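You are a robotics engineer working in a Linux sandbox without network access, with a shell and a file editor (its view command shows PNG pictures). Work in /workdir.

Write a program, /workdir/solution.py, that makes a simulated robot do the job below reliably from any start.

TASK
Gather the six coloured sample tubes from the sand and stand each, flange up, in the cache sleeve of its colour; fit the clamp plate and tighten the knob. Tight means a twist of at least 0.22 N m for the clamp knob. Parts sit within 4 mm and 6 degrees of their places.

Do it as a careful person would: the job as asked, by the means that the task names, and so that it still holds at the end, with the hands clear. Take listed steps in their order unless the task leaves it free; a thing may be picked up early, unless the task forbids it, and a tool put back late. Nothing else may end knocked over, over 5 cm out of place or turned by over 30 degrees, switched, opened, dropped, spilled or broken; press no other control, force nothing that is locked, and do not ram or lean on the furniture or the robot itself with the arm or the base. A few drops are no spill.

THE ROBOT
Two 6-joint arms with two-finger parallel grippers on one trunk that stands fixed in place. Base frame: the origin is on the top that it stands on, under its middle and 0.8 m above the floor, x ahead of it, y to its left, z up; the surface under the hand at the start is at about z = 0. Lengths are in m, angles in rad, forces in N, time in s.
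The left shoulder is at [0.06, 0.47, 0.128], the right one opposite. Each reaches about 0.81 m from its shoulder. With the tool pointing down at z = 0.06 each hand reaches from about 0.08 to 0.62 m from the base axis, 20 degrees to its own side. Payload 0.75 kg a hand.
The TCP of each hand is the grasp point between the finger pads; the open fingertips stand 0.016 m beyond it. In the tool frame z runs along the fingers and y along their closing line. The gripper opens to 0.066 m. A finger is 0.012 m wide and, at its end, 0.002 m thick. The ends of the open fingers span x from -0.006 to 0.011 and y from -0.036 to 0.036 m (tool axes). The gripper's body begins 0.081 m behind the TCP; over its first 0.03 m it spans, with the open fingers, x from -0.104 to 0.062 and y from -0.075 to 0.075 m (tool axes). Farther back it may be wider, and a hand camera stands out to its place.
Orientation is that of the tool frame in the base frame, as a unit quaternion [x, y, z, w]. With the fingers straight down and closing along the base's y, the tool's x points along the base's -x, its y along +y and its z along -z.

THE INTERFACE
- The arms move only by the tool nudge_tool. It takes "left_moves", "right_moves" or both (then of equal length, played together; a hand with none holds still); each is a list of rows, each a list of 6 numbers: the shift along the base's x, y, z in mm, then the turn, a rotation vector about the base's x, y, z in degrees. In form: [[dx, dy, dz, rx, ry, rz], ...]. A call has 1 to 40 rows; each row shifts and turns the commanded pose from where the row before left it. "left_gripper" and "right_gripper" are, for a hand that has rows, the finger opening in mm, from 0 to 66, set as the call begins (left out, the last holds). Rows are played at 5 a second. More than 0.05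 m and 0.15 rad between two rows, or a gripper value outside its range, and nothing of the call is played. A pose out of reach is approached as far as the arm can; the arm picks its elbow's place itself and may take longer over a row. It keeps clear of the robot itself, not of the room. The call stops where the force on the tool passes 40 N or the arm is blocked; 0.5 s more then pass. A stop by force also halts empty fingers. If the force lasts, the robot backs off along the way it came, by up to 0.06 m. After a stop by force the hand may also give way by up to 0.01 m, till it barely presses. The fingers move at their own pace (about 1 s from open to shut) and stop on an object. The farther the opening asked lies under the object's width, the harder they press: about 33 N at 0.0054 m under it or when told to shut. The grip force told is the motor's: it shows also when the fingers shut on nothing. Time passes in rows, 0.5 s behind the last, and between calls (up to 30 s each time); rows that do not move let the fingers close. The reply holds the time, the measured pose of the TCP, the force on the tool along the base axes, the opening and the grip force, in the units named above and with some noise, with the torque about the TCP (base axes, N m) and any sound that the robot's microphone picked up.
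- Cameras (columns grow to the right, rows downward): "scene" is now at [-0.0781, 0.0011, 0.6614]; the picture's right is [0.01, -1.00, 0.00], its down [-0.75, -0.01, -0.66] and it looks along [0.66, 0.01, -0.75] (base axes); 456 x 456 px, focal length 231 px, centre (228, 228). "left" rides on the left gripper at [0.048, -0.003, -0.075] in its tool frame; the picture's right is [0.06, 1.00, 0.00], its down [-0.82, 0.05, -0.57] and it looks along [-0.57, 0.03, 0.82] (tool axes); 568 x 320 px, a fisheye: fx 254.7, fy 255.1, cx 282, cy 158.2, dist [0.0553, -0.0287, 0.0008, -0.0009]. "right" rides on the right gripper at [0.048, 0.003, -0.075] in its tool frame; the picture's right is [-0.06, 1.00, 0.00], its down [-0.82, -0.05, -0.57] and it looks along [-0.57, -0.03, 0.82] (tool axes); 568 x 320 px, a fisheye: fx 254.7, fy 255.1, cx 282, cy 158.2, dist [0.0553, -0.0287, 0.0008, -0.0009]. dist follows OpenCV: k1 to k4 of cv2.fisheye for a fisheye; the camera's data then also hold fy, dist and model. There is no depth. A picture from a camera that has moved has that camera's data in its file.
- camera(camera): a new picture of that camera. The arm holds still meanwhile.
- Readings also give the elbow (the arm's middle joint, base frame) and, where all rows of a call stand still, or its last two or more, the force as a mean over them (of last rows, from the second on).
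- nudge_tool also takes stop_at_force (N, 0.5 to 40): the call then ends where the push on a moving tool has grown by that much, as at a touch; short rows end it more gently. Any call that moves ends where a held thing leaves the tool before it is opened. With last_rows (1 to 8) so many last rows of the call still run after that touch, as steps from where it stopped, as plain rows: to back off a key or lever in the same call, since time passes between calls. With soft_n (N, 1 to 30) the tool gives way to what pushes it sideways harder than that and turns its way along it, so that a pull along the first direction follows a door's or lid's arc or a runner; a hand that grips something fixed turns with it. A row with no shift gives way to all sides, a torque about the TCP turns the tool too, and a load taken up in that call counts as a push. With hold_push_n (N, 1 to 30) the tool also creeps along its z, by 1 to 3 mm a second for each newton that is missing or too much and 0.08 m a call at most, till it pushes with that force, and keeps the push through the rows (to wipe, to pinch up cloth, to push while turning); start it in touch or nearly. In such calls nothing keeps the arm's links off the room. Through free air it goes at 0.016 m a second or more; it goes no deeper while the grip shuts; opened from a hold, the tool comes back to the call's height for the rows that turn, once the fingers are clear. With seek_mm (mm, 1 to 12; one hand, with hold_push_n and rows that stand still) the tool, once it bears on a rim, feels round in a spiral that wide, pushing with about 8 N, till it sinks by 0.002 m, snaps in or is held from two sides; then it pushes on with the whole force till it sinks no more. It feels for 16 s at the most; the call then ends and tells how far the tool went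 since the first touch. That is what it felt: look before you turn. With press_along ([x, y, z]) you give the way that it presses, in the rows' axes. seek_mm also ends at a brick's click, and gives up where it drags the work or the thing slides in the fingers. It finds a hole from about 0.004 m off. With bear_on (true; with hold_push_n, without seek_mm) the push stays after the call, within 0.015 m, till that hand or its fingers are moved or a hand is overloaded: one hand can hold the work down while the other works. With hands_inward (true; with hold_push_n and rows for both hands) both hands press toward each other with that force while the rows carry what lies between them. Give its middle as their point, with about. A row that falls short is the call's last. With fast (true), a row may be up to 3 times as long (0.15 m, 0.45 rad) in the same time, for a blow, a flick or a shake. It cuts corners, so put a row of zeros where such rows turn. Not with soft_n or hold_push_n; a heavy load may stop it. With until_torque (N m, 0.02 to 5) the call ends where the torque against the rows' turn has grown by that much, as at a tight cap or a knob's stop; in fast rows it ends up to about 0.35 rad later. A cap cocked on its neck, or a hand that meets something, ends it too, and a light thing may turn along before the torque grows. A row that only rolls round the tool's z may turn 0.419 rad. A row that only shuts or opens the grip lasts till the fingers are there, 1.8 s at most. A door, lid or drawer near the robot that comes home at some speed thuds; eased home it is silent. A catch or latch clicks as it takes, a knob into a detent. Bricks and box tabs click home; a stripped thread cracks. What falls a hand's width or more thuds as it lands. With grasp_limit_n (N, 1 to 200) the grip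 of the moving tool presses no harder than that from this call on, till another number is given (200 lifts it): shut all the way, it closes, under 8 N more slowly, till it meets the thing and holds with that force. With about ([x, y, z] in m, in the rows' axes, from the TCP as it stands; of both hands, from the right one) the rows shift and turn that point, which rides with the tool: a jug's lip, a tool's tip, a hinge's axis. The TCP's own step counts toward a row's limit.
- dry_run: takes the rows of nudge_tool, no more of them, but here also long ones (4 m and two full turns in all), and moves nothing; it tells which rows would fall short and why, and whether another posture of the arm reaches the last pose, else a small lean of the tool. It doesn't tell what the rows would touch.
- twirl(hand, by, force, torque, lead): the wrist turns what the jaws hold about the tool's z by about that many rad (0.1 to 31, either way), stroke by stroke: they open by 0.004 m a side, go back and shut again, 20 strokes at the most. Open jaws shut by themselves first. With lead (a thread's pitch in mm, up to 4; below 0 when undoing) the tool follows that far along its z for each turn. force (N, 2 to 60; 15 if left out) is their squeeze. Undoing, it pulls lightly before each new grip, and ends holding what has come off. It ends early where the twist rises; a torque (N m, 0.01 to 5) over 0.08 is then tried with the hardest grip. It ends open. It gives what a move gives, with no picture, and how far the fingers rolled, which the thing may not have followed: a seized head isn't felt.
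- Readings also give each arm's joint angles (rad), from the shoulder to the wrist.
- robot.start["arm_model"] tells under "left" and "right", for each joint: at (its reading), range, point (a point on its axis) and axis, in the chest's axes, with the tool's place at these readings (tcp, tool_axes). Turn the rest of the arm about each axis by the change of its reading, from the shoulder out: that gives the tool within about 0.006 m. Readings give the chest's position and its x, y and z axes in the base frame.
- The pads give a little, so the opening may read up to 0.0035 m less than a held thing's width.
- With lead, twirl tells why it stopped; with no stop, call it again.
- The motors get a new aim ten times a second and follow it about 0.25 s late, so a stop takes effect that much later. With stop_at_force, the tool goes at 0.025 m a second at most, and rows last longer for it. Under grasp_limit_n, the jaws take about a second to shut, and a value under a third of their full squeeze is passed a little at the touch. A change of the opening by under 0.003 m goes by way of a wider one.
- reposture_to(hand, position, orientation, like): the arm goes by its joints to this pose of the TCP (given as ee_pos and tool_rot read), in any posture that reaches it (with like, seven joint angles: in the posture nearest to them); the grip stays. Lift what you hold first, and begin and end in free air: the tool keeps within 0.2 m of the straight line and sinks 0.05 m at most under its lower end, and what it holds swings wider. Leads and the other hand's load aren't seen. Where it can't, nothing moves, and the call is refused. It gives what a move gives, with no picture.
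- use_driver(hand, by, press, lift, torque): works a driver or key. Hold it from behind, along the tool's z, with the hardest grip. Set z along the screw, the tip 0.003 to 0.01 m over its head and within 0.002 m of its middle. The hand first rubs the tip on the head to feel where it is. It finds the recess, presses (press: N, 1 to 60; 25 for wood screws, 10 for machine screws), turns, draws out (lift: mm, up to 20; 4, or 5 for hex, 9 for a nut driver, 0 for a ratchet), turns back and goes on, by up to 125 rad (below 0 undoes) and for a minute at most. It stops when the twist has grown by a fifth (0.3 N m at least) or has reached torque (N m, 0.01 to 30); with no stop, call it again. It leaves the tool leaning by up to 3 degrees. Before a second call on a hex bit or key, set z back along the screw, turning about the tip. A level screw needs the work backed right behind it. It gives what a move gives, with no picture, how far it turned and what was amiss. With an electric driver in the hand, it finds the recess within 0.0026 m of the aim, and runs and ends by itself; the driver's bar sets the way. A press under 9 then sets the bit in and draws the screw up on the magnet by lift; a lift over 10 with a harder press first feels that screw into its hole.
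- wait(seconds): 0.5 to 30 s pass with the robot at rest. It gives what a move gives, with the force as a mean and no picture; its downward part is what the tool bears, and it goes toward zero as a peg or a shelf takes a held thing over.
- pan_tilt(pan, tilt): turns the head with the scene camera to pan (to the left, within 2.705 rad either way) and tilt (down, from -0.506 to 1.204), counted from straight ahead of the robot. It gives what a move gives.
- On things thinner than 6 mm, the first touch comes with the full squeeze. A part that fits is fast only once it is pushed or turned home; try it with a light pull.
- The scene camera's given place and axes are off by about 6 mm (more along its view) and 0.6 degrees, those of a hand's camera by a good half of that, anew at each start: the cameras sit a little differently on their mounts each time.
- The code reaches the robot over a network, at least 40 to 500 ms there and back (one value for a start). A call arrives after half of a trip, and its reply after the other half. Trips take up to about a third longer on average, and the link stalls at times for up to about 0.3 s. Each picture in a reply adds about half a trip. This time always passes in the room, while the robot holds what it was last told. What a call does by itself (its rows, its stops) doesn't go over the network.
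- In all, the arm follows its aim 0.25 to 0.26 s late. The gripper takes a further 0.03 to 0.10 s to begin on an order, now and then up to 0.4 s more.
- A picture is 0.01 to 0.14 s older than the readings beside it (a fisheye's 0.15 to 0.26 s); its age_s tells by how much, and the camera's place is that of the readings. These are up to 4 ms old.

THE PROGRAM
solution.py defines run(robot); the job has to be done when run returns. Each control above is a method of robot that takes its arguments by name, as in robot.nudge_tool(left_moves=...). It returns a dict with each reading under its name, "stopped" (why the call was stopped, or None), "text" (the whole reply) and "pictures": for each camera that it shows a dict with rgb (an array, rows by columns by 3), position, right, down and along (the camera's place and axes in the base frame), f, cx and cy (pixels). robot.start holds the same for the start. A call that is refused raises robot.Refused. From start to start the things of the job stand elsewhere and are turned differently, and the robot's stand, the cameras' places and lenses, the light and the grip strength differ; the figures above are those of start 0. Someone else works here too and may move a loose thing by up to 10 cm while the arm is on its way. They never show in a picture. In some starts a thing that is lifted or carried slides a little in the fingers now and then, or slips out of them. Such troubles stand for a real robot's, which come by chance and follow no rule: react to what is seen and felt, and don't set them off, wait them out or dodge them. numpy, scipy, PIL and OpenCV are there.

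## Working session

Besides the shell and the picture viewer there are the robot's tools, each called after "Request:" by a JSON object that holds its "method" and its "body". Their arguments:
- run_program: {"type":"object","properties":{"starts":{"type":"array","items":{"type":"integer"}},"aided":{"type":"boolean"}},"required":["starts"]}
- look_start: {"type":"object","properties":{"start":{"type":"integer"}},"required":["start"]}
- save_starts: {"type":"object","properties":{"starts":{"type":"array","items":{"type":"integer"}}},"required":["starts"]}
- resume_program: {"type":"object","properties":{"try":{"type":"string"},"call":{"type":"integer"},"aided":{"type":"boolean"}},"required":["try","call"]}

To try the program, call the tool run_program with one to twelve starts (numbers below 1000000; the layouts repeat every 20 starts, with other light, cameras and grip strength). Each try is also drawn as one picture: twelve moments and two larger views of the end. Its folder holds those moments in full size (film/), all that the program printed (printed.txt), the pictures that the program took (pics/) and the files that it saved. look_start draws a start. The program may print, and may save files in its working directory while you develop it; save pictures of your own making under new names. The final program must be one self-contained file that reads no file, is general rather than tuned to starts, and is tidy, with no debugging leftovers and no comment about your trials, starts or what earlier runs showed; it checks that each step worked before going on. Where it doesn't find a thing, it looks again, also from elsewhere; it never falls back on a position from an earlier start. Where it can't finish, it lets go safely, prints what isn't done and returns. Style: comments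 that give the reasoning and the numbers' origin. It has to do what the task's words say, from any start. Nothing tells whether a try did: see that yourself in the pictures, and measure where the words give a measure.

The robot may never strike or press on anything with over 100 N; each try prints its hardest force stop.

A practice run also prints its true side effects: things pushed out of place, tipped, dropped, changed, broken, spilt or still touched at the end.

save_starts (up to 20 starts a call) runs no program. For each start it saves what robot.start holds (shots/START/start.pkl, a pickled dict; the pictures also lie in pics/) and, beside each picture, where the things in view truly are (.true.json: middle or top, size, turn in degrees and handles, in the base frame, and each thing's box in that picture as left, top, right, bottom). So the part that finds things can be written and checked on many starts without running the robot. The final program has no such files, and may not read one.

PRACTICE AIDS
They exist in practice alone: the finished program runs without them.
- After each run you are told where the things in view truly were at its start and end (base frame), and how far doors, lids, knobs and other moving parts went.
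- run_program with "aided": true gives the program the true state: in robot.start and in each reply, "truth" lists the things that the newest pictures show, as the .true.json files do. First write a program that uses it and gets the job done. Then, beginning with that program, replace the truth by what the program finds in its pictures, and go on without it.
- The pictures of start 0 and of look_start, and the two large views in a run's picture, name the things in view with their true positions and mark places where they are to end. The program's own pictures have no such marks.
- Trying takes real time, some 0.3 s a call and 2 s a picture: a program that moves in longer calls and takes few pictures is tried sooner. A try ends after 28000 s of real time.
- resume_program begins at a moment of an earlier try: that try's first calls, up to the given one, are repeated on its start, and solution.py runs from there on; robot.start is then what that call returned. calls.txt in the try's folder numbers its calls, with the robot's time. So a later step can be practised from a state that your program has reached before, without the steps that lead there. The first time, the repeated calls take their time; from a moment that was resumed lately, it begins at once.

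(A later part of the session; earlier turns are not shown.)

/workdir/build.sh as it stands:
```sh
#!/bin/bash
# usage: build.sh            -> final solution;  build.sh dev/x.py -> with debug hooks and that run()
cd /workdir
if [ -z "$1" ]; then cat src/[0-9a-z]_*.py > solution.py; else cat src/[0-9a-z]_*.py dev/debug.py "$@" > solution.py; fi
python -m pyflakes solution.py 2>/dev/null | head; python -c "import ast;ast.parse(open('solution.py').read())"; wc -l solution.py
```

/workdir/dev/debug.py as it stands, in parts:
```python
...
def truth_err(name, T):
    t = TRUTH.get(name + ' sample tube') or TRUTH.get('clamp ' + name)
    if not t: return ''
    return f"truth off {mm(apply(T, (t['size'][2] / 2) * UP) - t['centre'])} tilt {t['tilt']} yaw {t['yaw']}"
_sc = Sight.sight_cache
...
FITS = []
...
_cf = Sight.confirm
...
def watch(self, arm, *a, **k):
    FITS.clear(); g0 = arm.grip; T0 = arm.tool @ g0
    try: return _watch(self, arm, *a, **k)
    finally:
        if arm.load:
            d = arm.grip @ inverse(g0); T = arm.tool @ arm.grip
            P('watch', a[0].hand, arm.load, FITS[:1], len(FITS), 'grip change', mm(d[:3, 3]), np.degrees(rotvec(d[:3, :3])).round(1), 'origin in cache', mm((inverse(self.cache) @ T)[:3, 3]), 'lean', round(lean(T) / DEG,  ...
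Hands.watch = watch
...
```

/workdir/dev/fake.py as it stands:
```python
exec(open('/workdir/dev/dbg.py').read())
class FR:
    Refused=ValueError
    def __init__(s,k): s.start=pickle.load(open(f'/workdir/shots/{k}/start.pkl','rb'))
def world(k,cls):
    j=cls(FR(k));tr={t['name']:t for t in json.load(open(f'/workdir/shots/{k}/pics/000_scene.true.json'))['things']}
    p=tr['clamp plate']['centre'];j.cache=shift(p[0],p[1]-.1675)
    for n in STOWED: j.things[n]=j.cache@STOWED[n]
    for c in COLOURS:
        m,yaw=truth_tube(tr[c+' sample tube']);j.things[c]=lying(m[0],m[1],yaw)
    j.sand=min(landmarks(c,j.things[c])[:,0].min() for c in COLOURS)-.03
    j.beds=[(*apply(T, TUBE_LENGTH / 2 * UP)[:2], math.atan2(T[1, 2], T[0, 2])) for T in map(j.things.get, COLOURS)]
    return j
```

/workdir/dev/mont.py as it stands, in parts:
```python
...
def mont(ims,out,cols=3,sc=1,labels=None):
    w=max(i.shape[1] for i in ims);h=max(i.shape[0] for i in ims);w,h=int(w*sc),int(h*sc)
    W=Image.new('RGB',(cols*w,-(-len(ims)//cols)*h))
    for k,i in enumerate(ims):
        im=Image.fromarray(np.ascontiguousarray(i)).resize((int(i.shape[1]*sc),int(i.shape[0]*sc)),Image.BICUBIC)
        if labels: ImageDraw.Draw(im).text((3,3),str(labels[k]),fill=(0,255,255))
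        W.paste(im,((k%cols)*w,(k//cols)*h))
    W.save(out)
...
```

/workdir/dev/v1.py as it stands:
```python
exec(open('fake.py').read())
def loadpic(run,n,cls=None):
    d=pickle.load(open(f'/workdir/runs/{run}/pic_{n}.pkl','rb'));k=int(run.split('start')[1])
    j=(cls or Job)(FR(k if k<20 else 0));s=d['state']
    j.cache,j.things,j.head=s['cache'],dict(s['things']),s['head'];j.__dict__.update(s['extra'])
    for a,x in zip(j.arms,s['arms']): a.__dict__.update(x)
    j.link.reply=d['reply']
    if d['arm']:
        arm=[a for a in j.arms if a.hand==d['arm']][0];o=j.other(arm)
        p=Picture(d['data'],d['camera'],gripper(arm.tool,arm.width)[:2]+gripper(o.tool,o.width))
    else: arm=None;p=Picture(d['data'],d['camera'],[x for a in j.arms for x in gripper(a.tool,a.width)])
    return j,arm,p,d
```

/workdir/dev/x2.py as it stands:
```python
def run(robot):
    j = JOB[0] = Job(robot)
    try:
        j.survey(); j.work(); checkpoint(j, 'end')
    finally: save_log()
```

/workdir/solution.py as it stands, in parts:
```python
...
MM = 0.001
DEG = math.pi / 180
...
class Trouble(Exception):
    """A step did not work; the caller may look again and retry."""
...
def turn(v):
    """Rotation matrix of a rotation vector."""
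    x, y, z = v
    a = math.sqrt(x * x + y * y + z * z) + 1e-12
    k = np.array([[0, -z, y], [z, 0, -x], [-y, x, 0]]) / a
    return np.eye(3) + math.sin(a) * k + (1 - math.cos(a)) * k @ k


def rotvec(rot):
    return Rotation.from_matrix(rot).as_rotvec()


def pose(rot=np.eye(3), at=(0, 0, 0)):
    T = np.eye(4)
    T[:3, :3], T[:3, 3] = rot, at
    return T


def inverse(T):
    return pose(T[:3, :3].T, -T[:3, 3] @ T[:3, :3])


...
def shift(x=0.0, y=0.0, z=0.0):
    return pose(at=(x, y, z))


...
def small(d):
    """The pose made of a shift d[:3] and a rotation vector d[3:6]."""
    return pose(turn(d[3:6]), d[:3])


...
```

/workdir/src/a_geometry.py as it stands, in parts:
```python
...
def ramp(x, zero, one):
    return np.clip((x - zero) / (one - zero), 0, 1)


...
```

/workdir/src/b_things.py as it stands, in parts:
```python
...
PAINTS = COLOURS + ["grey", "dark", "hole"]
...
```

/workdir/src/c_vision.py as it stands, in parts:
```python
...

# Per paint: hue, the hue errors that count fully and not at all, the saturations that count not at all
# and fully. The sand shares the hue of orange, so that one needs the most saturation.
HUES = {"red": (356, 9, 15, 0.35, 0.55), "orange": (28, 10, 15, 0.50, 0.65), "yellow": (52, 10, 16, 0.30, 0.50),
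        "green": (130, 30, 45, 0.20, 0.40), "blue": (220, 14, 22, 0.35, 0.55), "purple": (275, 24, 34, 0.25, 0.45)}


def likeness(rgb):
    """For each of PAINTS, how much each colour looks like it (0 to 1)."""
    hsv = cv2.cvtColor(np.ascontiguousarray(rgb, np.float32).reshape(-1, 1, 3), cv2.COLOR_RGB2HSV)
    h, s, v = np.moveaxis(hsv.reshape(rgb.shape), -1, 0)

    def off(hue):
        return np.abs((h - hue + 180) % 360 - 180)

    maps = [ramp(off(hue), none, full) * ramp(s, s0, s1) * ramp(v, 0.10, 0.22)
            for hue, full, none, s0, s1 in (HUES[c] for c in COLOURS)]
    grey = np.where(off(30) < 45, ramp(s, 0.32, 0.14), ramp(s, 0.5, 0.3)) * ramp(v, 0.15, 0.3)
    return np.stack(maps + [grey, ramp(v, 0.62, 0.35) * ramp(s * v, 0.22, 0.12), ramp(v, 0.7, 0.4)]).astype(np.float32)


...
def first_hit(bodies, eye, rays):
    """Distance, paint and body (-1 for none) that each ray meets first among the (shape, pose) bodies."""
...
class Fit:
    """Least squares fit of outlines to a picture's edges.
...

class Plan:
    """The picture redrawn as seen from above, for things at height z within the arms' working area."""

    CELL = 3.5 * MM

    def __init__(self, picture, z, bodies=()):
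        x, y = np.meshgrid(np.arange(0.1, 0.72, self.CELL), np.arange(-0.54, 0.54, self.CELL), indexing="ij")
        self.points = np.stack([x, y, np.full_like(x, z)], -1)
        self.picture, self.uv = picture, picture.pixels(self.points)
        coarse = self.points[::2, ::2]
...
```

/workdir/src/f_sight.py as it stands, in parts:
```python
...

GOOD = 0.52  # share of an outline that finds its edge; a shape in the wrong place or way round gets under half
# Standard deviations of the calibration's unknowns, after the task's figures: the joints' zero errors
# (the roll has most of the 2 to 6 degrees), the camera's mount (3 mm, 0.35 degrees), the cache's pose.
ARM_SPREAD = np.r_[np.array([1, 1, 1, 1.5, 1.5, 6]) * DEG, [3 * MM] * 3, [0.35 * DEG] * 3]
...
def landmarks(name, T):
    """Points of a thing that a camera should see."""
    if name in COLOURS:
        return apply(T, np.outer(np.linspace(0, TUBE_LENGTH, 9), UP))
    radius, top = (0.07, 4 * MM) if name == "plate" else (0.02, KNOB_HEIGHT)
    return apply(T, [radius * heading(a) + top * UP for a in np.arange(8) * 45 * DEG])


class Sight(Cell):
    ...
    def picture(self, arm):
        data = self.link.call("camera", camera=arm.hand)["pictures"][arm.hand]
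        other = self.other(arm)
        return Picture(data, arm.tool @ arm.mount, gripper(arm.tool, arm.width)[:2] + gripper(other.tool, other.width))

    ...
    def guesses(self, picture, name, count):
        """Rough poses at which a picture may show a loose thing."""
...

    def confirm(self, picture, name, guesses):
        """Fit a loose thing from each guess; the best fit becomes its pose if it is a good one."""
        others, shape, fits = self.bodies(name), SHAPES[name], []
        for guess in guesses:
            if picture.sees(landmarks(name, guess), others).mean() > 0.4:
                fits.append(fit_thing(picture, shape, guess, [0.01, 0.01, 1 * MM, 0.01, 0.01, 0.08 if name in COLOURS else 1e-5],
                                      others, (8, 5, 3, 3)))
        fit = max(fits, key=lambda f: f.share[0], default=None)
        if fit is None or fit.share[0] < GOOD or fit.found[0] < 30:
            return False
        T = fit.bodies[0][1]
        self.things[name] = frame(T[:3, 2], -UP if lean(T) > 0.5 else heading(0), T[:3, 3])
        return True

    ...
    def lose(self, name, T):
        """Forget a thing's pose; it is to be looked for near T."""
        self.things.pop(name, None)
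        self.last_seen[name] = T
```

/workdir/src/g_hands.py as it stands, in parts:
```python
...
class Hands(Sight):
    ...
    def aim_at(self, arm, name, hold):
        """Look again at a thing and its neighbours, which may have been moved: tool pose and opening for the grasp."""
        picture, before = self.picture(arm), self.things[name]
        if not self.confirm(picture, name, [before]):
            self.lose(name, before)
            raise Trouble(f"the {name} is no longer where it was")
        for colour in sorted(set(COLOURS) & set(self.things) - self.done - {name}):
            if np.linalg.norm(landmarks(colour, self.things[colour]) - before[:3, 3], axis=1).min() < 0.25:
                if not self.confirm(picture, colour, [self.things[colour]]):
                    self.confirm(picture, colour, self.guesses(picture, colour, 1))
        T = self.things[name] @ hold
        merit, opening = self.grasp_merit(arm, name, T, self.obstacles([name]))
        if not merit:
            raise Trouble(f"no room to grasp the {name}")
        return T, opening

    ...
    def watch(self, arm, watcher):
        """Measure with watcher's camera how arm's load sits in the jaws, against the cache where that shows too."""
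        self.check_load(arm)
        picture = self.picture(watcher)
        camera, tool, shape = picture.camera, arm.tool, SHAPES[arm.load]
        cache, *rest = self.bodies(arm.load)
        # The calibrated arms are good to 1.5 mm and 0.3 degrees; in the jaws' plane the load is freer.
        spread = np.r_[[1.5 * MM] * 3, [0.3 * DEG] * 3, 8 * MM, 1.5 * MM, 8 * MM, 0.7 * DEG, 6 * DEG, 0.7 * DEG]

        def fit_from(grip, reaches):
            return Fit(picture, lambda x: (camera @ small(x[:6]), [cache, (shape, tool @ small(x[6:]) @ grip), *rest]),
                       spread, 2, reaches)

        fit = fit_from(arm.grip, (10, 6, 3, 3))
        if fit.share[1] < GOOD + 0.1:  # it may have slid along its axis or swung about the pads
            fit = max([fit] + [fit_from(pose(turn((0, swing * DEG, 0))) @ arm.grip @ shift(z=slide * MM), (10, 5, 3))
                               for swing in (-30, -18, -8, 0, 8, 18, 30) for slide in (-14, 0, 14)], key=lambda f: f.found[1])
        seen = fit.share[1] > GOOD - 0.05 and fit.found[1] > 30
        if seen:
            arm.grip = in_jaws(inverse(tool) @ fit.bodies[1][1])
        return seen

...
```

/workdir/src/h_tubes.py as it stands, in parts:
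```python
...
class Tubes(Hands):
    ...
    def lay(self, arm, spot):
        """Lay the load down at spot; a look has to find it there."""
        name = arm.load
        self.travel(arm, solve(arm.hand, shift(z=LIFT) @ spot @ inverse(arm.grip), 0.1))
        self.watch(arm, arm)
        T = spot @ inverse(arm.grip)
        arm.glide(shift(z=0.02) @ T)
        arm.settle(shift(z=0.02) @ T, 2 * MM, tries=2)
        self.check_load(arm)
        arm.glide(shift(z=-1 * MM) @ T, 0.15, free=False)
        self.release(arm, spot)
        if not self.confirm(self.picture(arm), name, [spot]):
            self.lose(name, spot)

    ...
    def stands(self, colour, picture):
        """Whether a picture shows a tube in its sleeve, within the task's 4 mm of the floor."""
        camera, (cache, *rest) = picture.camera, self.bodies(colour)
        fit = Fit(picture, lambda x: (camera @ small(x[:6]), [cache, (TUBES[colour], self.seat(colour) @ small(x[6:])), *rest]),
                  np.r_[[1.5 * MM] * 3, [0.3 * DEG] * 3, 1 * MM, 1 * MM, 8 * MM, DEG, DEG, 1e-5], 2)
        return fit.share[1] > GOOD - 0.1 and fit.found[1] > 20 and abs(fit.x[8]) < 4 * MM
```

View /workdir/v/a.png

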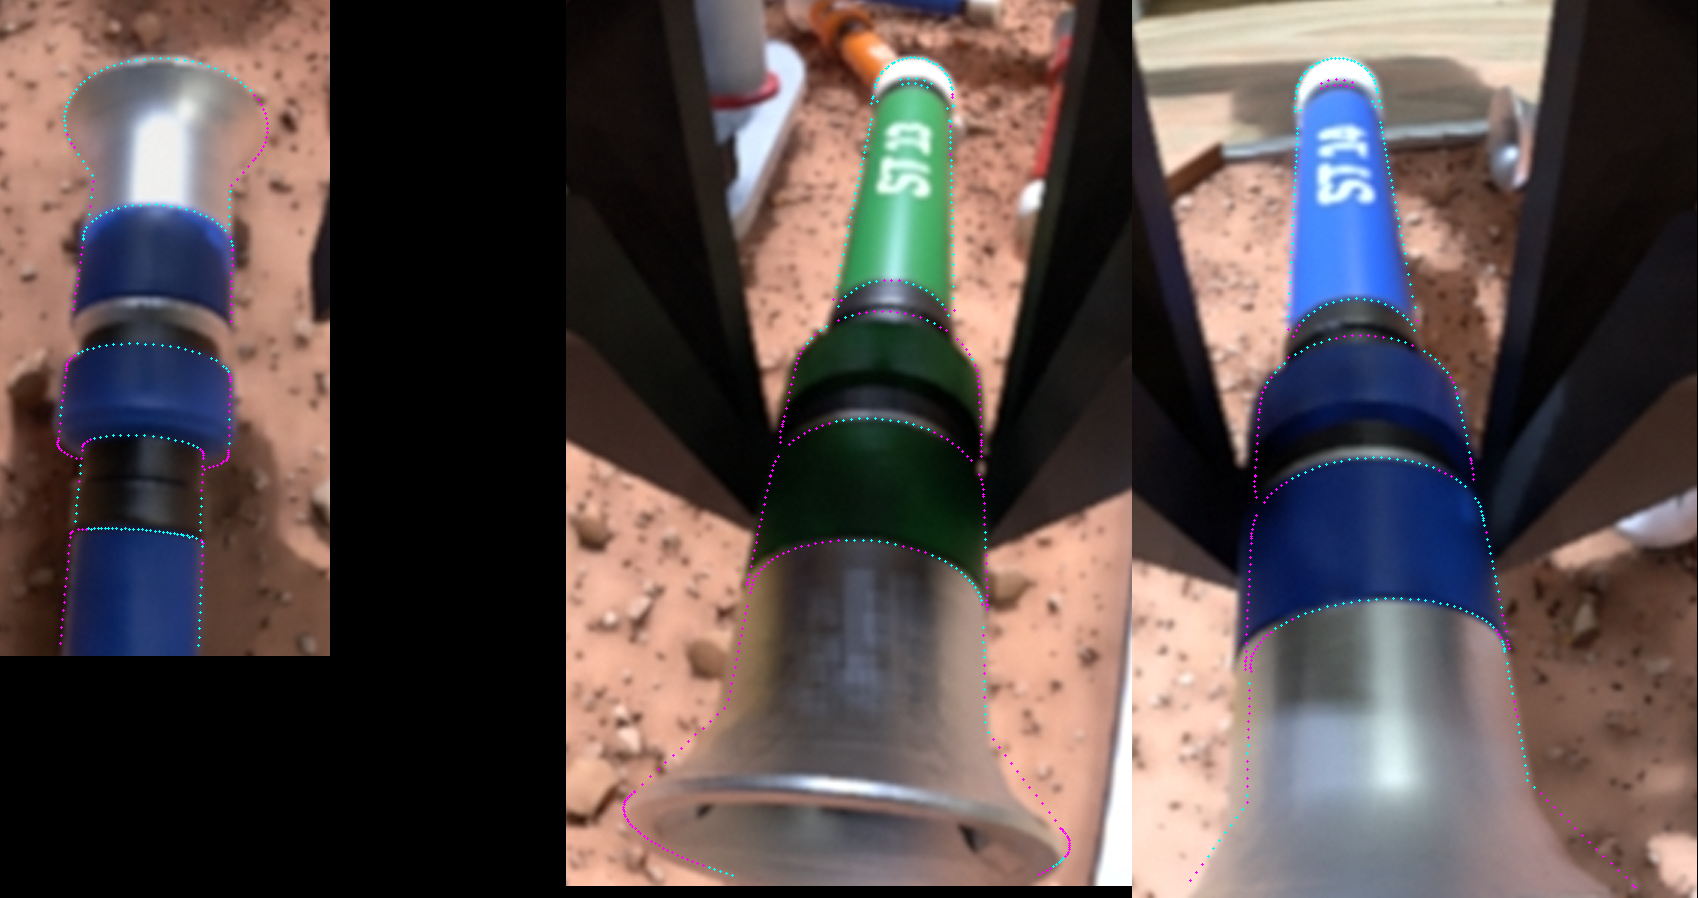

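```bash
cd /workdir && python - <<'E'
p='src/c_vision.py';s=open(p).read()
s=s.replace('''class Plan:
''','''def best_covering(picture, shape, poses):
    """Of many poses, the one whose coloured parts cover most of that colour and least else in the picture."""
    paint = shape.paint.min()
    v, u = np.mgrid[2:picture.lens.size[1]:5, 2:picture.lens.size[0]:5].reshape(2, -1)
    rays, gain = picture.rays(np.c_[u, v].astype(float)), picture.like[paint, v, u] - 0.4
    return max(poses, key=lambda T: gain[first_hit([(shape, T)], picture.camera[:3, 3], rays)[1] == paint].sum())


class Plan:
''')
open(p,'w').write(s)

p='src/g_hands.py';s=open(p).read()
a=s.index('        def fit_from(');b=s.index('        if seen:')
s=s[:a]+'''        # It may have slid along its axis or swung about the pads, too far for the fit to find from the old grip.
        slid = best_covering(picture, shape, [tool @ pose(turn((0, swing * DEG, 0))) @ arm.grip @ shift(z=slide * MM)
                                              for swing in (0, -4, 4, -9, 9, -15, 15, -22, 22, -30, 30, -40, 40, -55, 55, -75, 75)
                                              for slide in (0, -7, 7, -15, 15, -25, 25)])
        fit = max((Fit(picture, lambda x: (camera @ small(x[:6]), [cache, (shape, tool @ small(x[6:]) @ grip), *rest]), spread, 2)
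                   for grip in (arm.grip, inverse(tool) @ slid)), key=lambda f: f.found[1])
        seen = fit.share[1] > FAIR and fit.found[1] > 30
'''+s[b:]
a=s.index('        picture, before = self.picture(arm)');b=s.index('        T = self.things[name] @ hold\n        merit')
s=s[:a]+'''        picture, before = self.picture(arm), self.things[name]
        if not self.confirm(picture, name, [before] + self.guesses(picture, name, 1), FAIR):
            self.lose(name, before)
            raise Trouble(f"the {name} is no longer where it was")
        if np.linalg.norm(landmarks(name, self.things[name]) - landmarks(name, before), axis=1).max() > 15 * MM:
            self.lose(name, self.things[name])
            raise Trouble(f"the {name} has been moved")
'''+s[b:]
s=s.replace("Look again at a thing and its neighbours, which may have been moved: tool","Look again at a thing, which may have been moved: tool")
s=s.replace("fit.share[1] > GOOD - 0.1","fit.share[1] > FAIR")
open(p,'w').write(s)
p='src/h_tubes.py';s=open(p).read()
s=s.replace("fit.share[1] > GOOD - 0.1","fit.share[1] > FAIR").replace("name, [spot]):","name, [spot], FAIR):")
open(p,'w').write(s)

p='src/f_sight.py';s=open(p).read()
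s=s.replace("gets under half\n","gets under half\nFAIR = 0.35  # the same for a thing that is known to be about there, and may lie in the hand's shadow\n")
s=s.replace("def confirm(self, picture, name, guesses):","def confirm(self, picture, name, guesses, least=GOOD):").replace("fit is None or fit.share[0] < GOOD or","fit is None or fit.share[0] < least or")
open(p,'w').write(s)
p='dev/debug.py';s=open(p).read()
s=s.replace("def confirm(self, picture, name, guesses):\n    FITS.clear(); r = _cf(self, picture, name, guesses)","def confirm(self, picture, name, *a):\n    FITS.clear(); r = _cf(self, picture, name, *a)").replace("FITS[:1], len(FITS),","FITS,")
open(p,'w').write(s)
E
cd dev; cat > v3.py <<'E'
exec(open('v1.py').read())
for n,name in ((60,'green'),(63,'green'),(67,'green'),(80,'blue')):
  for sw,sl in ((0,0),(12,0),(-20,10),(0,-18),(35,5)):
    j,w,p,d=loadpic('012_start7',n);arm=[a for a in j.arms if a.load][0]
    j.picture=lambda a:p
    g=arm.grip;arm.grip=pose(turn((0,sw*DEG,0)))@g@shift(z=sl*MM);t0=time.time();r=j.watch(arm,w);dd=arm.grip@inverse(g)
    print(n,sw,sl,r,(dd[:3,3]*1000).round(1),np.degrees(rotvec(dd[:3,:3])).round(1),round(time.time()-t0,1))
E
python v3.py; ls -l --time-style=full-iso ../runs/012_start*/{pic_48.pkl,log.pkl,solution.py} | cut -c30-
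```

```text
60 0 0 True [ 0.7 -0.3  0.1] [-0.  -0.1 -0.3] 2.1
60 12 0 True [ 2.2 -0.2 -1.4] [ 0.   3.  -0.4] 2.4
60 -20 10 False [9.9 0.  1.4] [  0. -20.   0.] 2.2
60 0 -18 False [-17.6   0.    3.7] [0. 0. 0.] 2.1
60 35 5 False [ 3.4  0.  -3.7] [ 0. 35.  0.] 1.8
63 0 0 True [ 0.7 -0.2  1.7] [ 0.  -0.9  0.3] 2.0
63 12 0 True [ 0.7 -0.3  1.6] [ 0.  -0.8  0.3] 2.2
63 -20 10 True [ 0.7 -0.2  1.6] [ 0.  -0.9  0.3] 2.5
63 0 -18 True [ 0.7 -0.2  1.7] [ 0.  -0.9  0.3] 2.0
63 35 5 True [ 0.7 -0.3  1.7] [ 0.  -0.8  0.3] 2.5
67 0 0 True [0.3 0.3 0.7] [ 0.  -1.3  0.6] 2.3
67 12 0 True [0.3 0.2 0.7] [ 0.  -1.3  0.6] 2.4
67 -20 10 True [0.4 0.3 0.7] [ 0.  -1.4  0.7] 2.6
67 0 -18 True [0.3 0.2 0.6] [ 0.  -1.3  0.6] 2.2
67 35 5 True [0.3 0.2 0.6] [ 0.  -1.2  0.6] 2.2
80 0 0 True [-0.8  0.3  0.2] [-0.  -0.3 -0.2] 2.3
80 12 0 True [-0.7  0.3  0.1] [-0.  -0.2 -0.2] 2.2
80 -20 10 True [-0.9  0.2  0.2] [-0.  -0.3 -0.2] 2.1
80 0 -18 True [-0.5  0.3 -0.3] [-0.  -0.1 -0.1] 2.1
80 35 5 True [-0.8  0.2  0.2] [-0.  -0.3 -0.2] 2.2
14 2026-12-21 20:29:05.531703670 +0000 ../runs/012_start7/log.pkl
00 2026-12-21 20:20:46.950502112 +0000 ../runs/012_start7/pic_48.pkl
05 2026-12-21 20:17:34.140291573 +0000 ../runs/012_start7/solution.py
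65 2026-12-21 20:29:48.571705474 +0000 ../runs/012_start8/log.pkl
48 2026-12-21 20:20:48.654304909 +0000 ../runs/012_start8/pic_48.pkl
05 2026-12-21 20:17:34.509388192 +0000 ../runs/012_start8/solution.py
```

```bash
cd /workdir/dev && cat > v4.py <<'E'
exec(open('v1.py').read())
ims=[]
for run,n,name in (('012_start7',60,'green'),('012_start7',101,'blue'),('012_start8',60,'green')):
    fs=sorted(glob.glob(f'/workdir/runs/{run}/pic_*.pkl'),key=lambda f:abs(int(f.split('_')[-1][:-4])-n));n=int(fs[0].split('_')[-1][:-4])
    j,arm,p,d=loadpic(run,n)
    ims+=[(np.clip(p.rgb,0,1)**.5*255).astype(np.uint8)[::-1,::-1],np.repeat((p.like[PAINTS.index(name)]*255).astype(np.uint8)[::-1,::-1,None],3,2)]
    if n==60: print((p.rgb[150:200:8,270:300:10]*255).astype(int).reshape(-1,9))
mont(ims,'/workdir/v/a.png',cols=2)
E
python v4.py
```

```text
[[ 32  40  26  15  41  22  28  57  45]
 [ 23  20  19  49  50  59  77  81  93]
 [  0   7   0   8  16  12  21  27  30]
 [ 29  55  34  29  54  43  24  46  36]
 [ 27  53  32  21  52  34  24  54  37]
 [ 50  44  42 114 122 138  78  85  93]
 [ 73 126  84 128 137 160  82  87  98]]
[[ 16  47  26  27  58  42  16  48  27]
 [102 109 118 112 128 145  82  91 102]
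 [ 31  36  41  20  24  29  17  21  22]
 [ 34  59  51  26  50  43  25  50  37]
 [ 28  60  43  28  61  46  23  59  36]
 [ 73  94  99  62  87  89  28  40  38]
 [142 157 181 146 162 187  54  71  71]]
```

View /workdir/v/a.png

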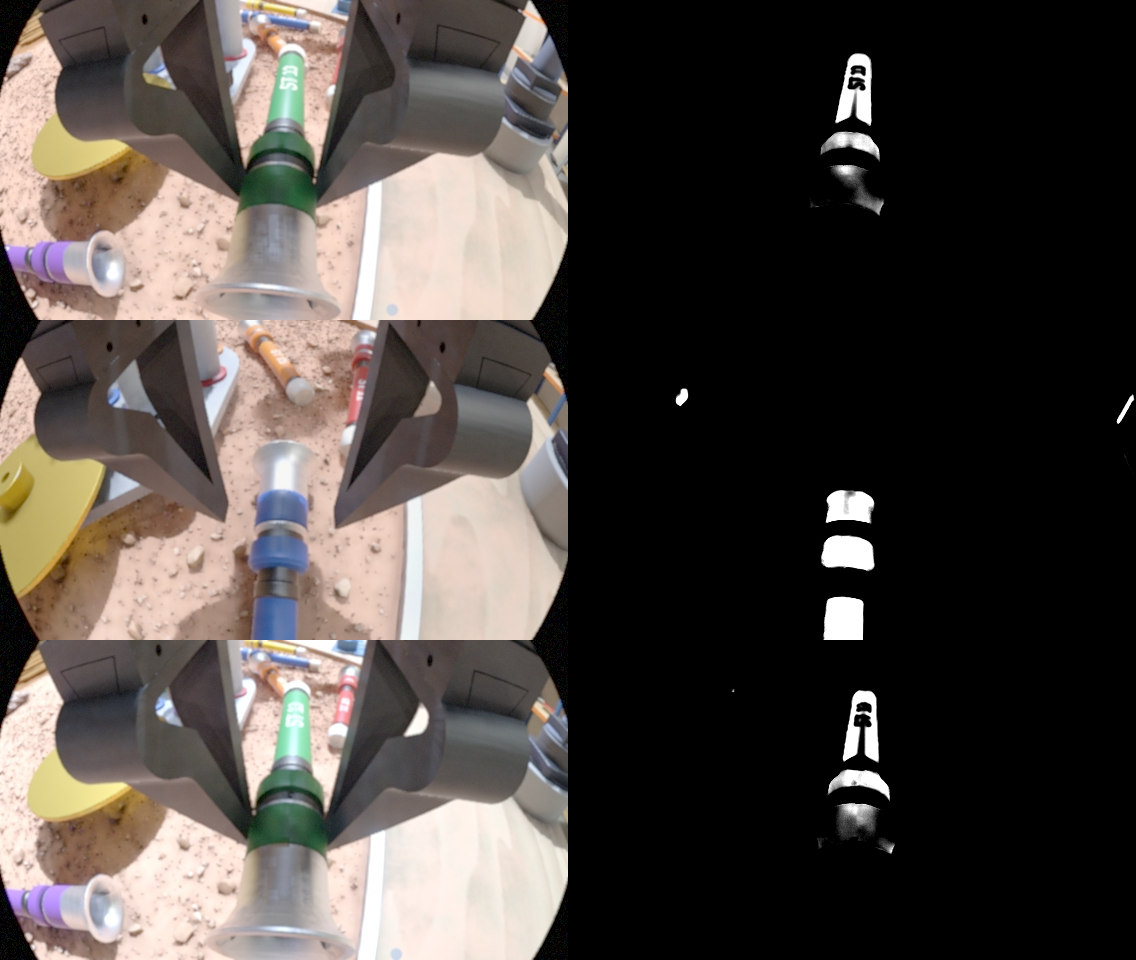

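```bash
cd /workdir && python - <<'E'
p='src/c_vision.py';s=open(p).read()
a=s.index('# Per paint: hue');b=s.index('def likeness')
s=s[:a]+'''# Per paint: hue, the hue errors that count fully and not at all, the saturations that count not at all
# and fully, the least brightness. The sand shares the hue of orange, so that one needs the most saturation,
# and the sand's glow on the black fingers keeps the warm colours from being told in deep shadow.
HUES = {"red": (356, 9, 15, 0.35, 0.55, 0.1), "orange": (28, 10, 15, 0.5, 0.65, 0.1),
        "yellow": (52, 10, 16, 0.3, 0.5, 0.1), "green": (130, 30, 45, 0.2, 0.4, 0.04),
        "blue": (220, 14, 22, 0.35, 0.55, 0.07), "purple": (275, 24, 34, 0.25, 0.45, 0.07)}


'''+s[b:]
s=s.replace('''ramp(v, 0.10, 0.22)
            for hue, full, none, s0, s1 in''','''ramp(v, dim, 2.2 * dim)
            for hue, full, none, s0, s1, dim in''')
s=s.replace('''    rays, gain = picture.rays(np.c_[u, v].astype(float)), picture.like[paint, v, u] - 0.4
''','''    rays = picture.rays(np.c_[u, v].astype(float))
    gain = picture.like[paint, v, u] - 0.4 * ramp(picture.rgb[v, u].max(1), 0.08, 0.2)  # deep shadow tells nothing
''')
open(p,'w').write(s)
E
cd dev; python v3.py | head -5; cd ..; sed -i 's/j.survey(); j.work()/j.survey(); j.work()/' dev/x2.py; ./build.sh dev/x2.py
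```

```text
60 0 0 True [ 0.6 -0.3  0.1] [-0.  -0.1 -0.3] 2.2
60 12 0 True [ 0.7 -0.3  0.1] [-0.  -0.1 -0.3] 1.9
60 -20 10 True [ 0.8 -0.3 -0. ] [-0.  -0.1 -0.3] 2.3
60 0 -18 True [-0.6 -0.1  1.8] [-0.  -0.6 -0.1] 2.2
60 35 5 True [-1.4 -0.2  3.1] [-0.  -0.9 -0.2] 2.1
1571 solution.py
```

Request:
{"method": "run_program", "body": {"starts": [3,4,10,11], "aided": true}}

```text
start 3: the program ran to its end; ended at 707 s after 236 calls; force stops 0; side effects: none; picture: runs/013_start3/film.png
truly, at the start (base frame, m): red sample tube middle [0.262, -0.039, 0.016], turned 0.0 degrees; yellow sample tube middle [0.464, -0.33, 0.016], turned 72.0 degrees; green sample tube middle [0.28, 0.184, 0.016], turned -168.0 degrees; blue sample tube middle [0.419, -0.215, 0.016], turned 84.0 degrees; orange sample tube middle [0.369, -0.079, 0.016], turned 36.0 degrees; purple sample tube middle [0.456, 0.32, 0.016], turned -66.0 degrees; clamp plate middle [0.459, 0.182, 0.054], turned -90.0 degrees; clamp knob middle [0.377, 0.102, 0.042], turned -90.0 degrees; crust crumb middle [0.309, 0.232, 0.004], turned 4.0 degrees; crust crumb middle [0.251, 0.197, 0.004], turned -1.0 degrees; crust crumb middle [0.316, 0.143, 0.004], turned -83.0 degrees; crust crumb middle [0.338, 0.157, 0.004], turned -90.0 degrees; crust crumb middle [0.353, 0.21, 0.004], turned -29.0 degrees; crust crumb middle [0.255, 0.152, 0.003], turned -69.0 degrees; crust crumb middle [0.322, 0.27, 0.003], turned 74.0 degrees; crust crumb middle [0.389, 0.162, 0.003], turned 42.0 degrees
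truly, at the end (base frame, m): red sample tube middle [0.399, 0.014, 0.128], turned 103.0 degrees; yellow sample tube middle [0.488, -0.037, 0.128], turned -150.0 degrees; green sample tube middle [0.519, 0.015, 0.128], turned 7.0 degrees; blue sample tube middle [0.489, 0.066, 0.128], turned 21.0 degrees; orange sample tube middle [0.428, -0.036, 0.128], turned -177.0 degrees; purple sample tube middle [0.429, 0.067, 0.128], turned 13.0 degrees; clamp plate middle [0.459, 0.182, 0.054], turned -90.0 degrees; clamp knob middle [0.377, 0.102, 0.042], turned -90.0 degrees; sample cache middle [0.45, 0.071, 0.134], turned -90.0 degrees; crust crumb middle [0.389, 0.162, 0.003], turned 42.0 degrees; crust crumb middle [0.338, 0.157, 0.004], turned -90.0 degrees; crust crumb middle [0.368, 0.052, 0.003], turned -78.0 degrees; crust crumb middle [0.353, 0.21, 0.004], turned -29.0 degrees; crust crumb middle [0.316, 0.143, 0.004], turned -83.0 degrees; crust crumb middle [0.344, 0.004, 0.003], turned -38.0 degrees; crust crumb middle [0.323, 0.041, 0.003], turned -72.0 degrees
truly, parts that move: near front castor brake turns from 0 (shut) to 22 (open) degrees: -0 at the start, -0 to -0 on the way, -0 at the end; near front castor fork turns from 0 (shut) to 360 (open) degrees: 0 at the start, 0 to 0 on the way, 0 at the end

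start 4: the program ran to its end; ended at 621 s after 201 calls; force stops 0; side effects: none; picture: runs/013_start4/film.png
truly, at the start (base frame, m): red sample tube middle [0.212, -0.089, 0.016], turned 0.0 degrees; yellow sample tube middle [0.414, -0.38, 0.016], turned 72.0 degrees; green sample tube middle [0.23, 0.134, 0.016], turned -168.0 degrees; blue sample tube middle [0.369, -0.265, 0.016], turned 84.0 degrees; orange sample tube middle [0.319, -0.129, 0.016], turned 36.0 degrees; purple sample tube middle [0.406, 0.27, 0.016], turned -66.0 degrees; clamp plate middle [0.409, 0.132, 0.054], turned -90.0 degrees; clamp knob middle [0.327, 0.052, 0.042], turned -90.0 degrees; crust crumb middle [0.327, -0.21, 0.003], turned 70.0 degrees; crust crumb middle [0.284, -0.202, 0.004], turned 28.0 degrees; crust crumb middle [0.254, -0.129, 0.004], turned 0.0 degrees; sample cache middle [0.4, 0.021, 0.134], turned -90.0 degrees; crust crumb middle [0.257, -0.085, 0.004], turned -38.0 degrees; flat pebble middle [0.429, -0.16, 0.008], turned -107.0 degrees; crust crumb middle [0.264, -0.238, 0.003], turned 82.0 degrees; crust crumb middle [0.219, -0.213, 0.004], turned -37.0 degrees
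truly, at the end (base frame, m): red sample tube middle [0.348, -0.034, 0.128], turned 115.0 degrees; yellow sample tube middle [0.439, -0.086, 0.128], turned -174.0 degrees; green sample tube middle [0.468, -0.035, 0.128], turned -7.0 degrees; blue sample tube middle [0.438, 0.017, 0.128], turned 43.0 degrees; orange sample tube middle [0.379, -0.087, 0.128], turned 175.0 degrees; purple sample tube middle [0.378, 0.016, 0.128], turned 70.0 degrees; clamp plate middle [0.409, 0.132, 0.054], turned -90.0 degrees; clamp knob middle [0.327, 0.052, 0.042], turned -90.0 degrees; flat pebble middle [0.429, -0.16, 0.008], turned -107.0 degrees; sample cache middle [0.399, 0.021, 0.134], turned -90.0 degrees; crust crumb middle [0.327, -0.21, 0.003], turned 70.0 degrees; crust crumb middle [0.273, -0.009, 0.003], turned -72.0 degrees; crust crumb middle [0.318, 0.002, 0.003], turned -78.0 degrees; pebble middle [0.544, 0.001, 0.003], turned -104.0 degrees; crust crumb middle [0.205, 0.102, 0.003], turned -69.0 degrees; crust crumb middle [0.339, 0.112, 0.003], turned 42.0 degrees
truly, parts that move: near front castor brake turns from 0 (shut) to 22 (open) degrees: -0 at the start, -0 to -0 on the way, -0 at the end; near front castor fork turns from 0 (shut) to 360 (open) degrees: 0 at the start, 0 to 0 on the way, 0 at the end; near front castor wheel turns from 0 (shut) to 360 (open) degrees: -0 at the start, -0 to -0 on the way, -0 at the end

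start 10: the program ran to its end; ended at 679 s after 211 calls; force stops 0; side effects: none; picture: runs/013_start10/film.png
truly, at the start (base frame, m): red sample tube middle [0.262, -0.089, 0.016], turned 0.0 degrees; yellow sample tube middle [0.464, -0.38, 0.016], turned 72.0 degrees; green sample tube middle [0.28, 0.134, 0.016], turned -168.0 degrees; blue sample tube middle [0.419, -0.265, 0.016], turned 84.0 degrees; orange sample tube middle [0.369, -0.129, 0.016], turned 36.0 degrees; purple sample tube middle [0.456, 0.27, 0.016], turned -66.0 degrees; clamp plate middle [0.459, 0.132, 0.054], turned -90.0 degrees; clamp knob middle [0.377, 0.052, 0.042], turned -90.0 degrees; crust crumb middle [0.309, 0.182, 0.004], turned 4.0 degrees; crust crumb middle [0.353, 0.16, 0.004], turned -29.0 degrees; crust crumb middle [0.338, 0.107, 0.004], turned -90.0 degrees; crust crumb middle [0.322, 0.22, 0.003], turned 74.0 degrees; crust crumb middle [0.316, 0.093, 0.004], turned -83.0 degrees; crust crumb middle [0.251, 0.147, 0.004], turned -1.0 degrees; crust crumb middle [0.255, 0.102, 0.003], turned -69.0 degrees; crust crumb middle [0.316, 0.262, 0.004], turned -1.0 degrees
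truly, at the end (base frame, m): red sample tube middle [0.399, -0.034, 0.128], turned 111.0 degrees; yellow sample tube middle [0.488, -0.086, 0.128], turned -180.0 degrees; green sample tube middle [0.518, -0.035, 0.128], turned 17.0 degrees; blue sample tube middle [0.488, 0.017, 0.128], turned -4.0 degrees; orange sample tube middle [0.428, -0.087, 0.128], turned 169.0 degrees; purple sample tube middle [0.428, 0.017, 0.128], turned 10.0 degrees; clamp plate middle [0.459, 0.132, 0.054], turned -90.0 degrees; clamp knob middle [0.377, 0.052, 0.042], turned -90.0 degrees; sample cache middle [0.449, 0.021, 0.134], turned -90.0 degrees; crust crumb middle [0.389, 0.112, 0.003], turned 42.0 degrees; crust crumb middle [0.338, 0.107, 0.004], turned -90.0 degrees; crust crumb middle [0.368, 0.002, 0.003], turned -78.0 degrees; crust crumb middle [0.353, 0.16, 0.004], turned -29.0 degrees; crust crumb middle [0.316, 0.093, 0.004], turned -83.0 degrees; crust crumb middle [0.307, -0.085, 0.004], turned -38.0 degrees; crust crumb middle [0.323, -0.009, 0.003], turned -72.0 degrees
truly, parts that move: near front castor brake turns from 0 (shut) to 22 (open) degrees: -0 at the start, -0 to -0 on the way, -0 at the end; near front castor fork turns from 0 (shut) to 360 (open) degrees: 0 at the start, 0 to 0 on the way, 0 at the end; near front castor wheel turns from 0 (shut) to 360 (open) degrees: -0 at the start, -0 to -0 on the way, -0 at the end

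start 11: the program ran to its end; ended at 739 s after 232 calls; force stops 0; side effects: none; picture: runs/013_start11/film.png
truly, at the start (base frame, m): red sample tube middle [0.262, -0.089, 0.016], turned 0.0 degrees; yellow sample tube middle [0.464, -0.38, 0.016], turned 72.0 degrees; green sample tube middle [0.28, 0.134, 0.016], turned -168.0 degrees; blue sample tube middle [0.419, -0.265, 0.016], turned 84.0 degrees; orange sample tube middle [0.369, -0.129, 0.016], turned 36.0 degrees; purple sample tube middle [0.456, 0.27, 0.016], turned -66.0 degrees; clamp plate middle [0.459, 0.132, 0.054], turned -90.0 degrees; clamp knob middle [0.377, 0.052, 0.042], turned -90.0 degrees; crust crumb middle [0.304, -0.129, 0.004], turned 0.0 degrees; crust crumb middle [0.338, 0.107, 0.004], turned -90.0 degrees; crust crumb middle [0.353, 0.16, 0.004], turned -29.0 degrees; crust crumb middle [0.316, 0.093, 0.004], turned -83.0 degrees; crust crumb middle [0.309, 0.182, 0.004], turned 4.0 degrees; crust crumb middle [0.307, -0.085, 0.004], turned -38.0 degrees; crust crumb middle [0.251, 0.147, 0.004], turned -1.0 degrees; crust crumb middle [0.334, -0.202, 0.004], turned 28.0 degrees
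truly, at the end (base frame, m): red sample tube middle [0.399, -0.034, 0.128], turned 110.0 degrees; yellow sample tube middle [0.488, -0.086, 0.128], turned -178.0 degrees; green sample tube middle [0.518, -0.035, 0.128], turned 11.0 degrees; blue sample tube middle [0.488, 0.017, 0.128], turned -46.0 degrees; orange sample tube middle [0.428, -0.087, 0.128], turned 155.0 degrees; purple sample tube middle [0.428, 0.016, 0.128], turned -32.0 degrees; clamp plate middle [0.459, 0.132, 0.054], turned -90.0 degrees; clamp knob middle [0.377, 0.052, 0.042], turned -90.0 degrees; sample cache middle [0.449, 0.021, 0.134], turned -90.0 degrees; crust crumb middle [0.389, 0.112, 0.003], turned 42.0 degrees; crust crumb middle [0.338, 0.107, 0.004], turned -90.0 degrees; crust crumb middle [0.353, 0.16, 0.004], turned -29.0 degrees; crust crumb middle [0.368, 0.002, 0.003], turned -78.0 degrees; crust crumb middle [0.316, 0.093, 0.004], turned -83.0 degrees; crust crumb middle [0.323, -0.009, 0.003], turned -72.0 degrees; crust crumb middle [0.309, 0.182, 0.004], turned 4.0 degrees
truly, parts that move: near front castor brake turns from 0 (shut) to 22 (open) degrees: -0 at the start, -0 to -0 on the way, -0 at the end; near front castor fork turns from 0 (shut) to 360 (open) degrees: 0 at the start, 0 to 0 on the way, 0 at the end; near front castor wheel turns from 0 (shut) to 360 (open) degrees: -0 at the start, -0 to -0 on the way, -0 at the end
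trouble: the right arm did not get there: stopped in row 16 (right hand): the held thing left the tool; the commanded pose is now the measured one
trouble: the purple slipped out of the fingers
```

```bash
cd /workdir; ls -l --time-style=full-iso runs/013_start*/{log.pkl,solution.py} | cut -c30-
```

```text
87 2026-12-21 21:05:02.975794094 +0000 runs/013_start10/log.pkl
74 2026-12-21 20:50:44.191981236 +0000 runs/013_start10/solution.py
77 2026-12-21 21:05:58.555796423 +0000 runs/013_start11/log.pkl
74 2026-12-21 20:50:51.911453452 +0000 runs/013_start11/solution.py
23 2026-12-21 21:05:47.127795944 +0000 runs/013_start3/log.pkl
74 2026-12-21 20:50:50.196588852 +0000 runs/013_start3/solution.py
32 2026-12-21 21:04:44.787793331 +0000 runs/013_start4/log.pkl
74 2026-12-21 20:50:48.564692730 +0000 runs/013_start4/solution.py
```

```bash
cd /workdir && for s in 3 11; do echo == $s; grep "watch\|TROUBLE\|STOPPED\|stands\|TEXT\|checkpoint" runs/013_start$s/dbg.txt | sed 's/grip change/gc/; s/origin in cache/o/; s/truth off/t/; s/cpu[0-9]*//; s/  */ /g' | cut -c1-215 | grep -v "watch.*gc \[ *-\?[01]\.[0-9]* *-\?[01]\.[0-9]* *-\?[01]\.[0-9]* *\] \[ *-\?[01]\.[0-9]* *-\?[01]\.[0-9]* " ; done; tail -1 runs/013_start*/dbg.txt
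```

```text
== 3
[52 179s ] checkpoint 52 done []
[78 266s ] stands green True [([0.81, 0.7], [273.0, 72.0])] t [-5.1 0.4 -1.4] tilt 180 yaw 7.0
[78 266s ] checkpoint 78 done ['green']
[95 310s ] checkpoint 95 done ['green']
[117 371s ] checkpoint 117 done ['green']
[131 425s ] watch left red [([0.75, 0.71], [313.0, 189.0]), ([0.75, 0.71], [313.0, 189.0])] gc [-2.5 1.6 0.9] [-0. -0.8 -0.4] o [-61.6 -2.3 167.6] lean 1.5 t [-5.3 -2.4 -1.2] tilt 178 yaw 104.0
[143 451s ] stands red True [([0.74, 0.71], [303.0, 111.0])] t [-5.1 -0.2 -0.8] tilt 180 yaw 103.0
[143 451s ] checkpoint 143 done ['green', 'red']
[156 501s ] watch left orange [([0.76, 0.71], [274.0, 172.0]), ([0.76, 0.71], [274.0, 172.0])] gc [ 0.1 -0.4 1.3] [-0. 2.6 -1. ] o [-27.4 -59.2 169.3] lean 2.9 t [-1.8 -2. -0.8] tilt 178 yaw -177.0
[167 526s ] stands orange True [([0.79, 0.62], [275.0, 54.0])] t [-3.4 -1.8 -1. ] tilt 180 yaw -177.0
[167 526s ] checkpoint 167 done ['green', 'orange', 'red']
[180 563s ] watch left yellow [([0.73, 0.73], [211.0, 158.0]), ([0.73, 0.73], [211.0, 158.0])] gc [-1. 0.1 2.7] [-0. -2.2 -1. ] o [ 30.9 -43.1 175.5] lean 2.1 t [-4. -0.7 -1.8] tilt 177 yaw -152.0
[191 586s ] stands yellow True [([0.73, 0.57], [200.0, 36.0])] t [-3.4 0. -1.3] tilt 180 yaw -150.0
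[191 586s ] checkpoint 191 done ['green', 'orange', 'red', 'yellow']
[205 627s ] watch right blue [([0.73, 0.78], [177.0, 134.0]), ([0.74, 0.78], [178.0, 134.0])] gc [1.4 0.9 2.8] [ 0. -0.3 0.6] o [ 32.3 51.8 169.3] lean 0.5 t [-5. 0.2 -0.9] tilt 179 yaw 21.0
[212 644s ] stands blue True [([0.73, 0.68], [168.0, 35.0])] t [-5.8 0.9 -1.2] tilt 180 yaw 21.0
[212 644s ] checkpoint 212 done ['blue', 'green', 'orange', 'red', 'yellow']
[224 681s ] watch right purple [([0.77, 0.69], [255.0, 153.0]), ([0.77, 0.7], [255.0, 153.0])] gc [ 0.1 -0.7 2.6] [ 0. -1.2 0.7] o [-26.3 53.7 172.6] lean 1.6 t [-4. 0.4 -1.4] tilt 179 yaw 11.0
[236 707s ] stands purple True [([0.77, 0.68], [247.0, 59.0])] t [-5.8 -0.9 -0.9] tilt 180 yaw 13.0
[236 707s ] checkpoint 236 end
== 11
[48 174s ] checkpoint 48 done []
[68 252s ] stands yellow True [([0.78, 0.73], [351.0, 84.0])] t [ 6. -2.9 -0.2] tilt 180 yaw -178.0
[68 252s ] checkpoint 68 done ['yellow']
[82 298s ] watch right green [([0.68, 0.74], [255.0, 162.0]), ([0.68, 0.74], [255.0, 162.0])] gc [-0.4 -0.8 2.6] [-0. -1.1 0.6] o [ 60.8 2.6 168.8] lean 1.7 t [ 6.5 -1.2 -1.5] tilt 179 yaw 10.0
[94 327s ] stands green True [([0.68, 0.65], [254.0, 39.0])] t [ 6.2 -2. -0.3] tilt 180 yaw 11.0
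[94 327s ] checkpoint 94 done ['green', 'yellow']
[107 367s ] STOPPED nudge_tool stopped in row 16 (right hand): the held thing left the tool; the commanded pose is now the measured one clock: 367.1
[107 367s ] TROUBLE the right arm did not get there: stopped in row 16 (right hand): the held thing left the tool; the commanded pose is now the measured one
[107 367s ] checkpoint 107 done ['green', 'yellow']
[125 421s ] watch right blue [([0.0, 0.45], [0.0, 127.0]), ([0.0, 0.44], [0.0, 134.0])] gc [ 1.7 -0.2 -1.7] [ 0. -2.4 0. ] o [-313. -311.9 70.8] lean 84.1 t [ 2.9 -0.7 1.1] tilt 95 yaw 93.0
[132 443s ] checkpoint 132 done ['green', 'yellow']
[144 486s ] watch left red [([0.72, 0.77], [265.0, 195.0]), ([0.72, 0.77], [265.0, 195.0])] gc [0.2 2. 0.1] [-0. -0.6 -0.2] o [-62.2 -1.4 172.3] lean 1.0 t [ 4.7 -3. -1.1] tilt 179 yaw 110.0
[152 507s ] stands red True [([0.73, 0.72], [259.0, 98.0])] t [ 5.2 -2.5 -0.3] tilt 180 yaw 110.0
[152 507s ] checkpoint 152 done ['green', 'red', 'yellow']
[160 528s ] watch right orange [([0.69, 0.49], [27.0, 153.0]), ([0.68, 0.49], [27.0, 153.0])] gc [ 0.8 0.3 -2.5] [ 0. 0.9 -0.3] o [-146.2 -17.5 62.6] lean 85.2 t [ 4.9 -1.4 1.8] tilt 93 yaw 36.0
[164 550s ] watch left orange [([0.75, 0.72], [295.0, 134.0]), ([0.75, 0.73], [295.0, 134.0])] gc [-2. 0.8 2.3] [ 0.1 6.4 -0.5] o [-22.2 -35.6 178.5] lean 6.9 t [ 6.1 -1.9 -0.5] tilt 173 yaw 156.0
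[176 578s ] stands orange True [([0.77, 0.67], [289.0, 55.0])] t [ 6. -1.6 -0.3] tilt 180 yaw 155.0
[176 578s ] checkpoint 176 done ['green', 'orange', 'red', 'yellow']
[188 623s ] watch right blue [([0.68, 0.72], [130.0, 178.0]), ([0.68, 0.72], [130.0, 178.0])] gc [1.3 0.4 3.3] [-0. 3.4 0.3] o [ 29.9 61.2 169.3] lean 3.7 t [ 7.6 -0.9 -0.3] tilt 178 yaw -46.0
[197 646s ] stands blue True [([0.68, 0.61], [118.0, 41.0])] t [ 6.4 -1.9 -0.4] tilt 180 yaw -46.0
[197 646s ] checkpoint 197 done ['blue', 'green', 'orange', 'red', 'yellow']
[205 670s ] STOPPED nudge_tool stopped in row 12 (left hand): the held thing left the tool; the commanded pose is now the measured one clock: 670.1
[205 670s ] TROUBLE the purple slipped out of the fingers
[205 670s ] checkpoint 205 done ['blue', 'green', 'orange', 'red', 'yellow']
[222 714s ] watch right purple [([0.69, 0.72], [185.0, 169.0]), ([0.69, 0.72], [185.0, 169.0])] gc [ 0. -0.8 3. ] [ 0. -0.5 0.7] o [-27.4 53.3 169.9] lean 1.4 t [ 6.5 -1.1 -0.5] tilt 180 yaw -30.0
[232 739s ] stands purple True [([0.69, 0.62], [178.0, 47.0])] t [ 6.4 -0.7 -0.4] tilt 180 yaw -32.0
[232 739s ] checkpoint 232 endtail: option used in invalid context -- 1
```

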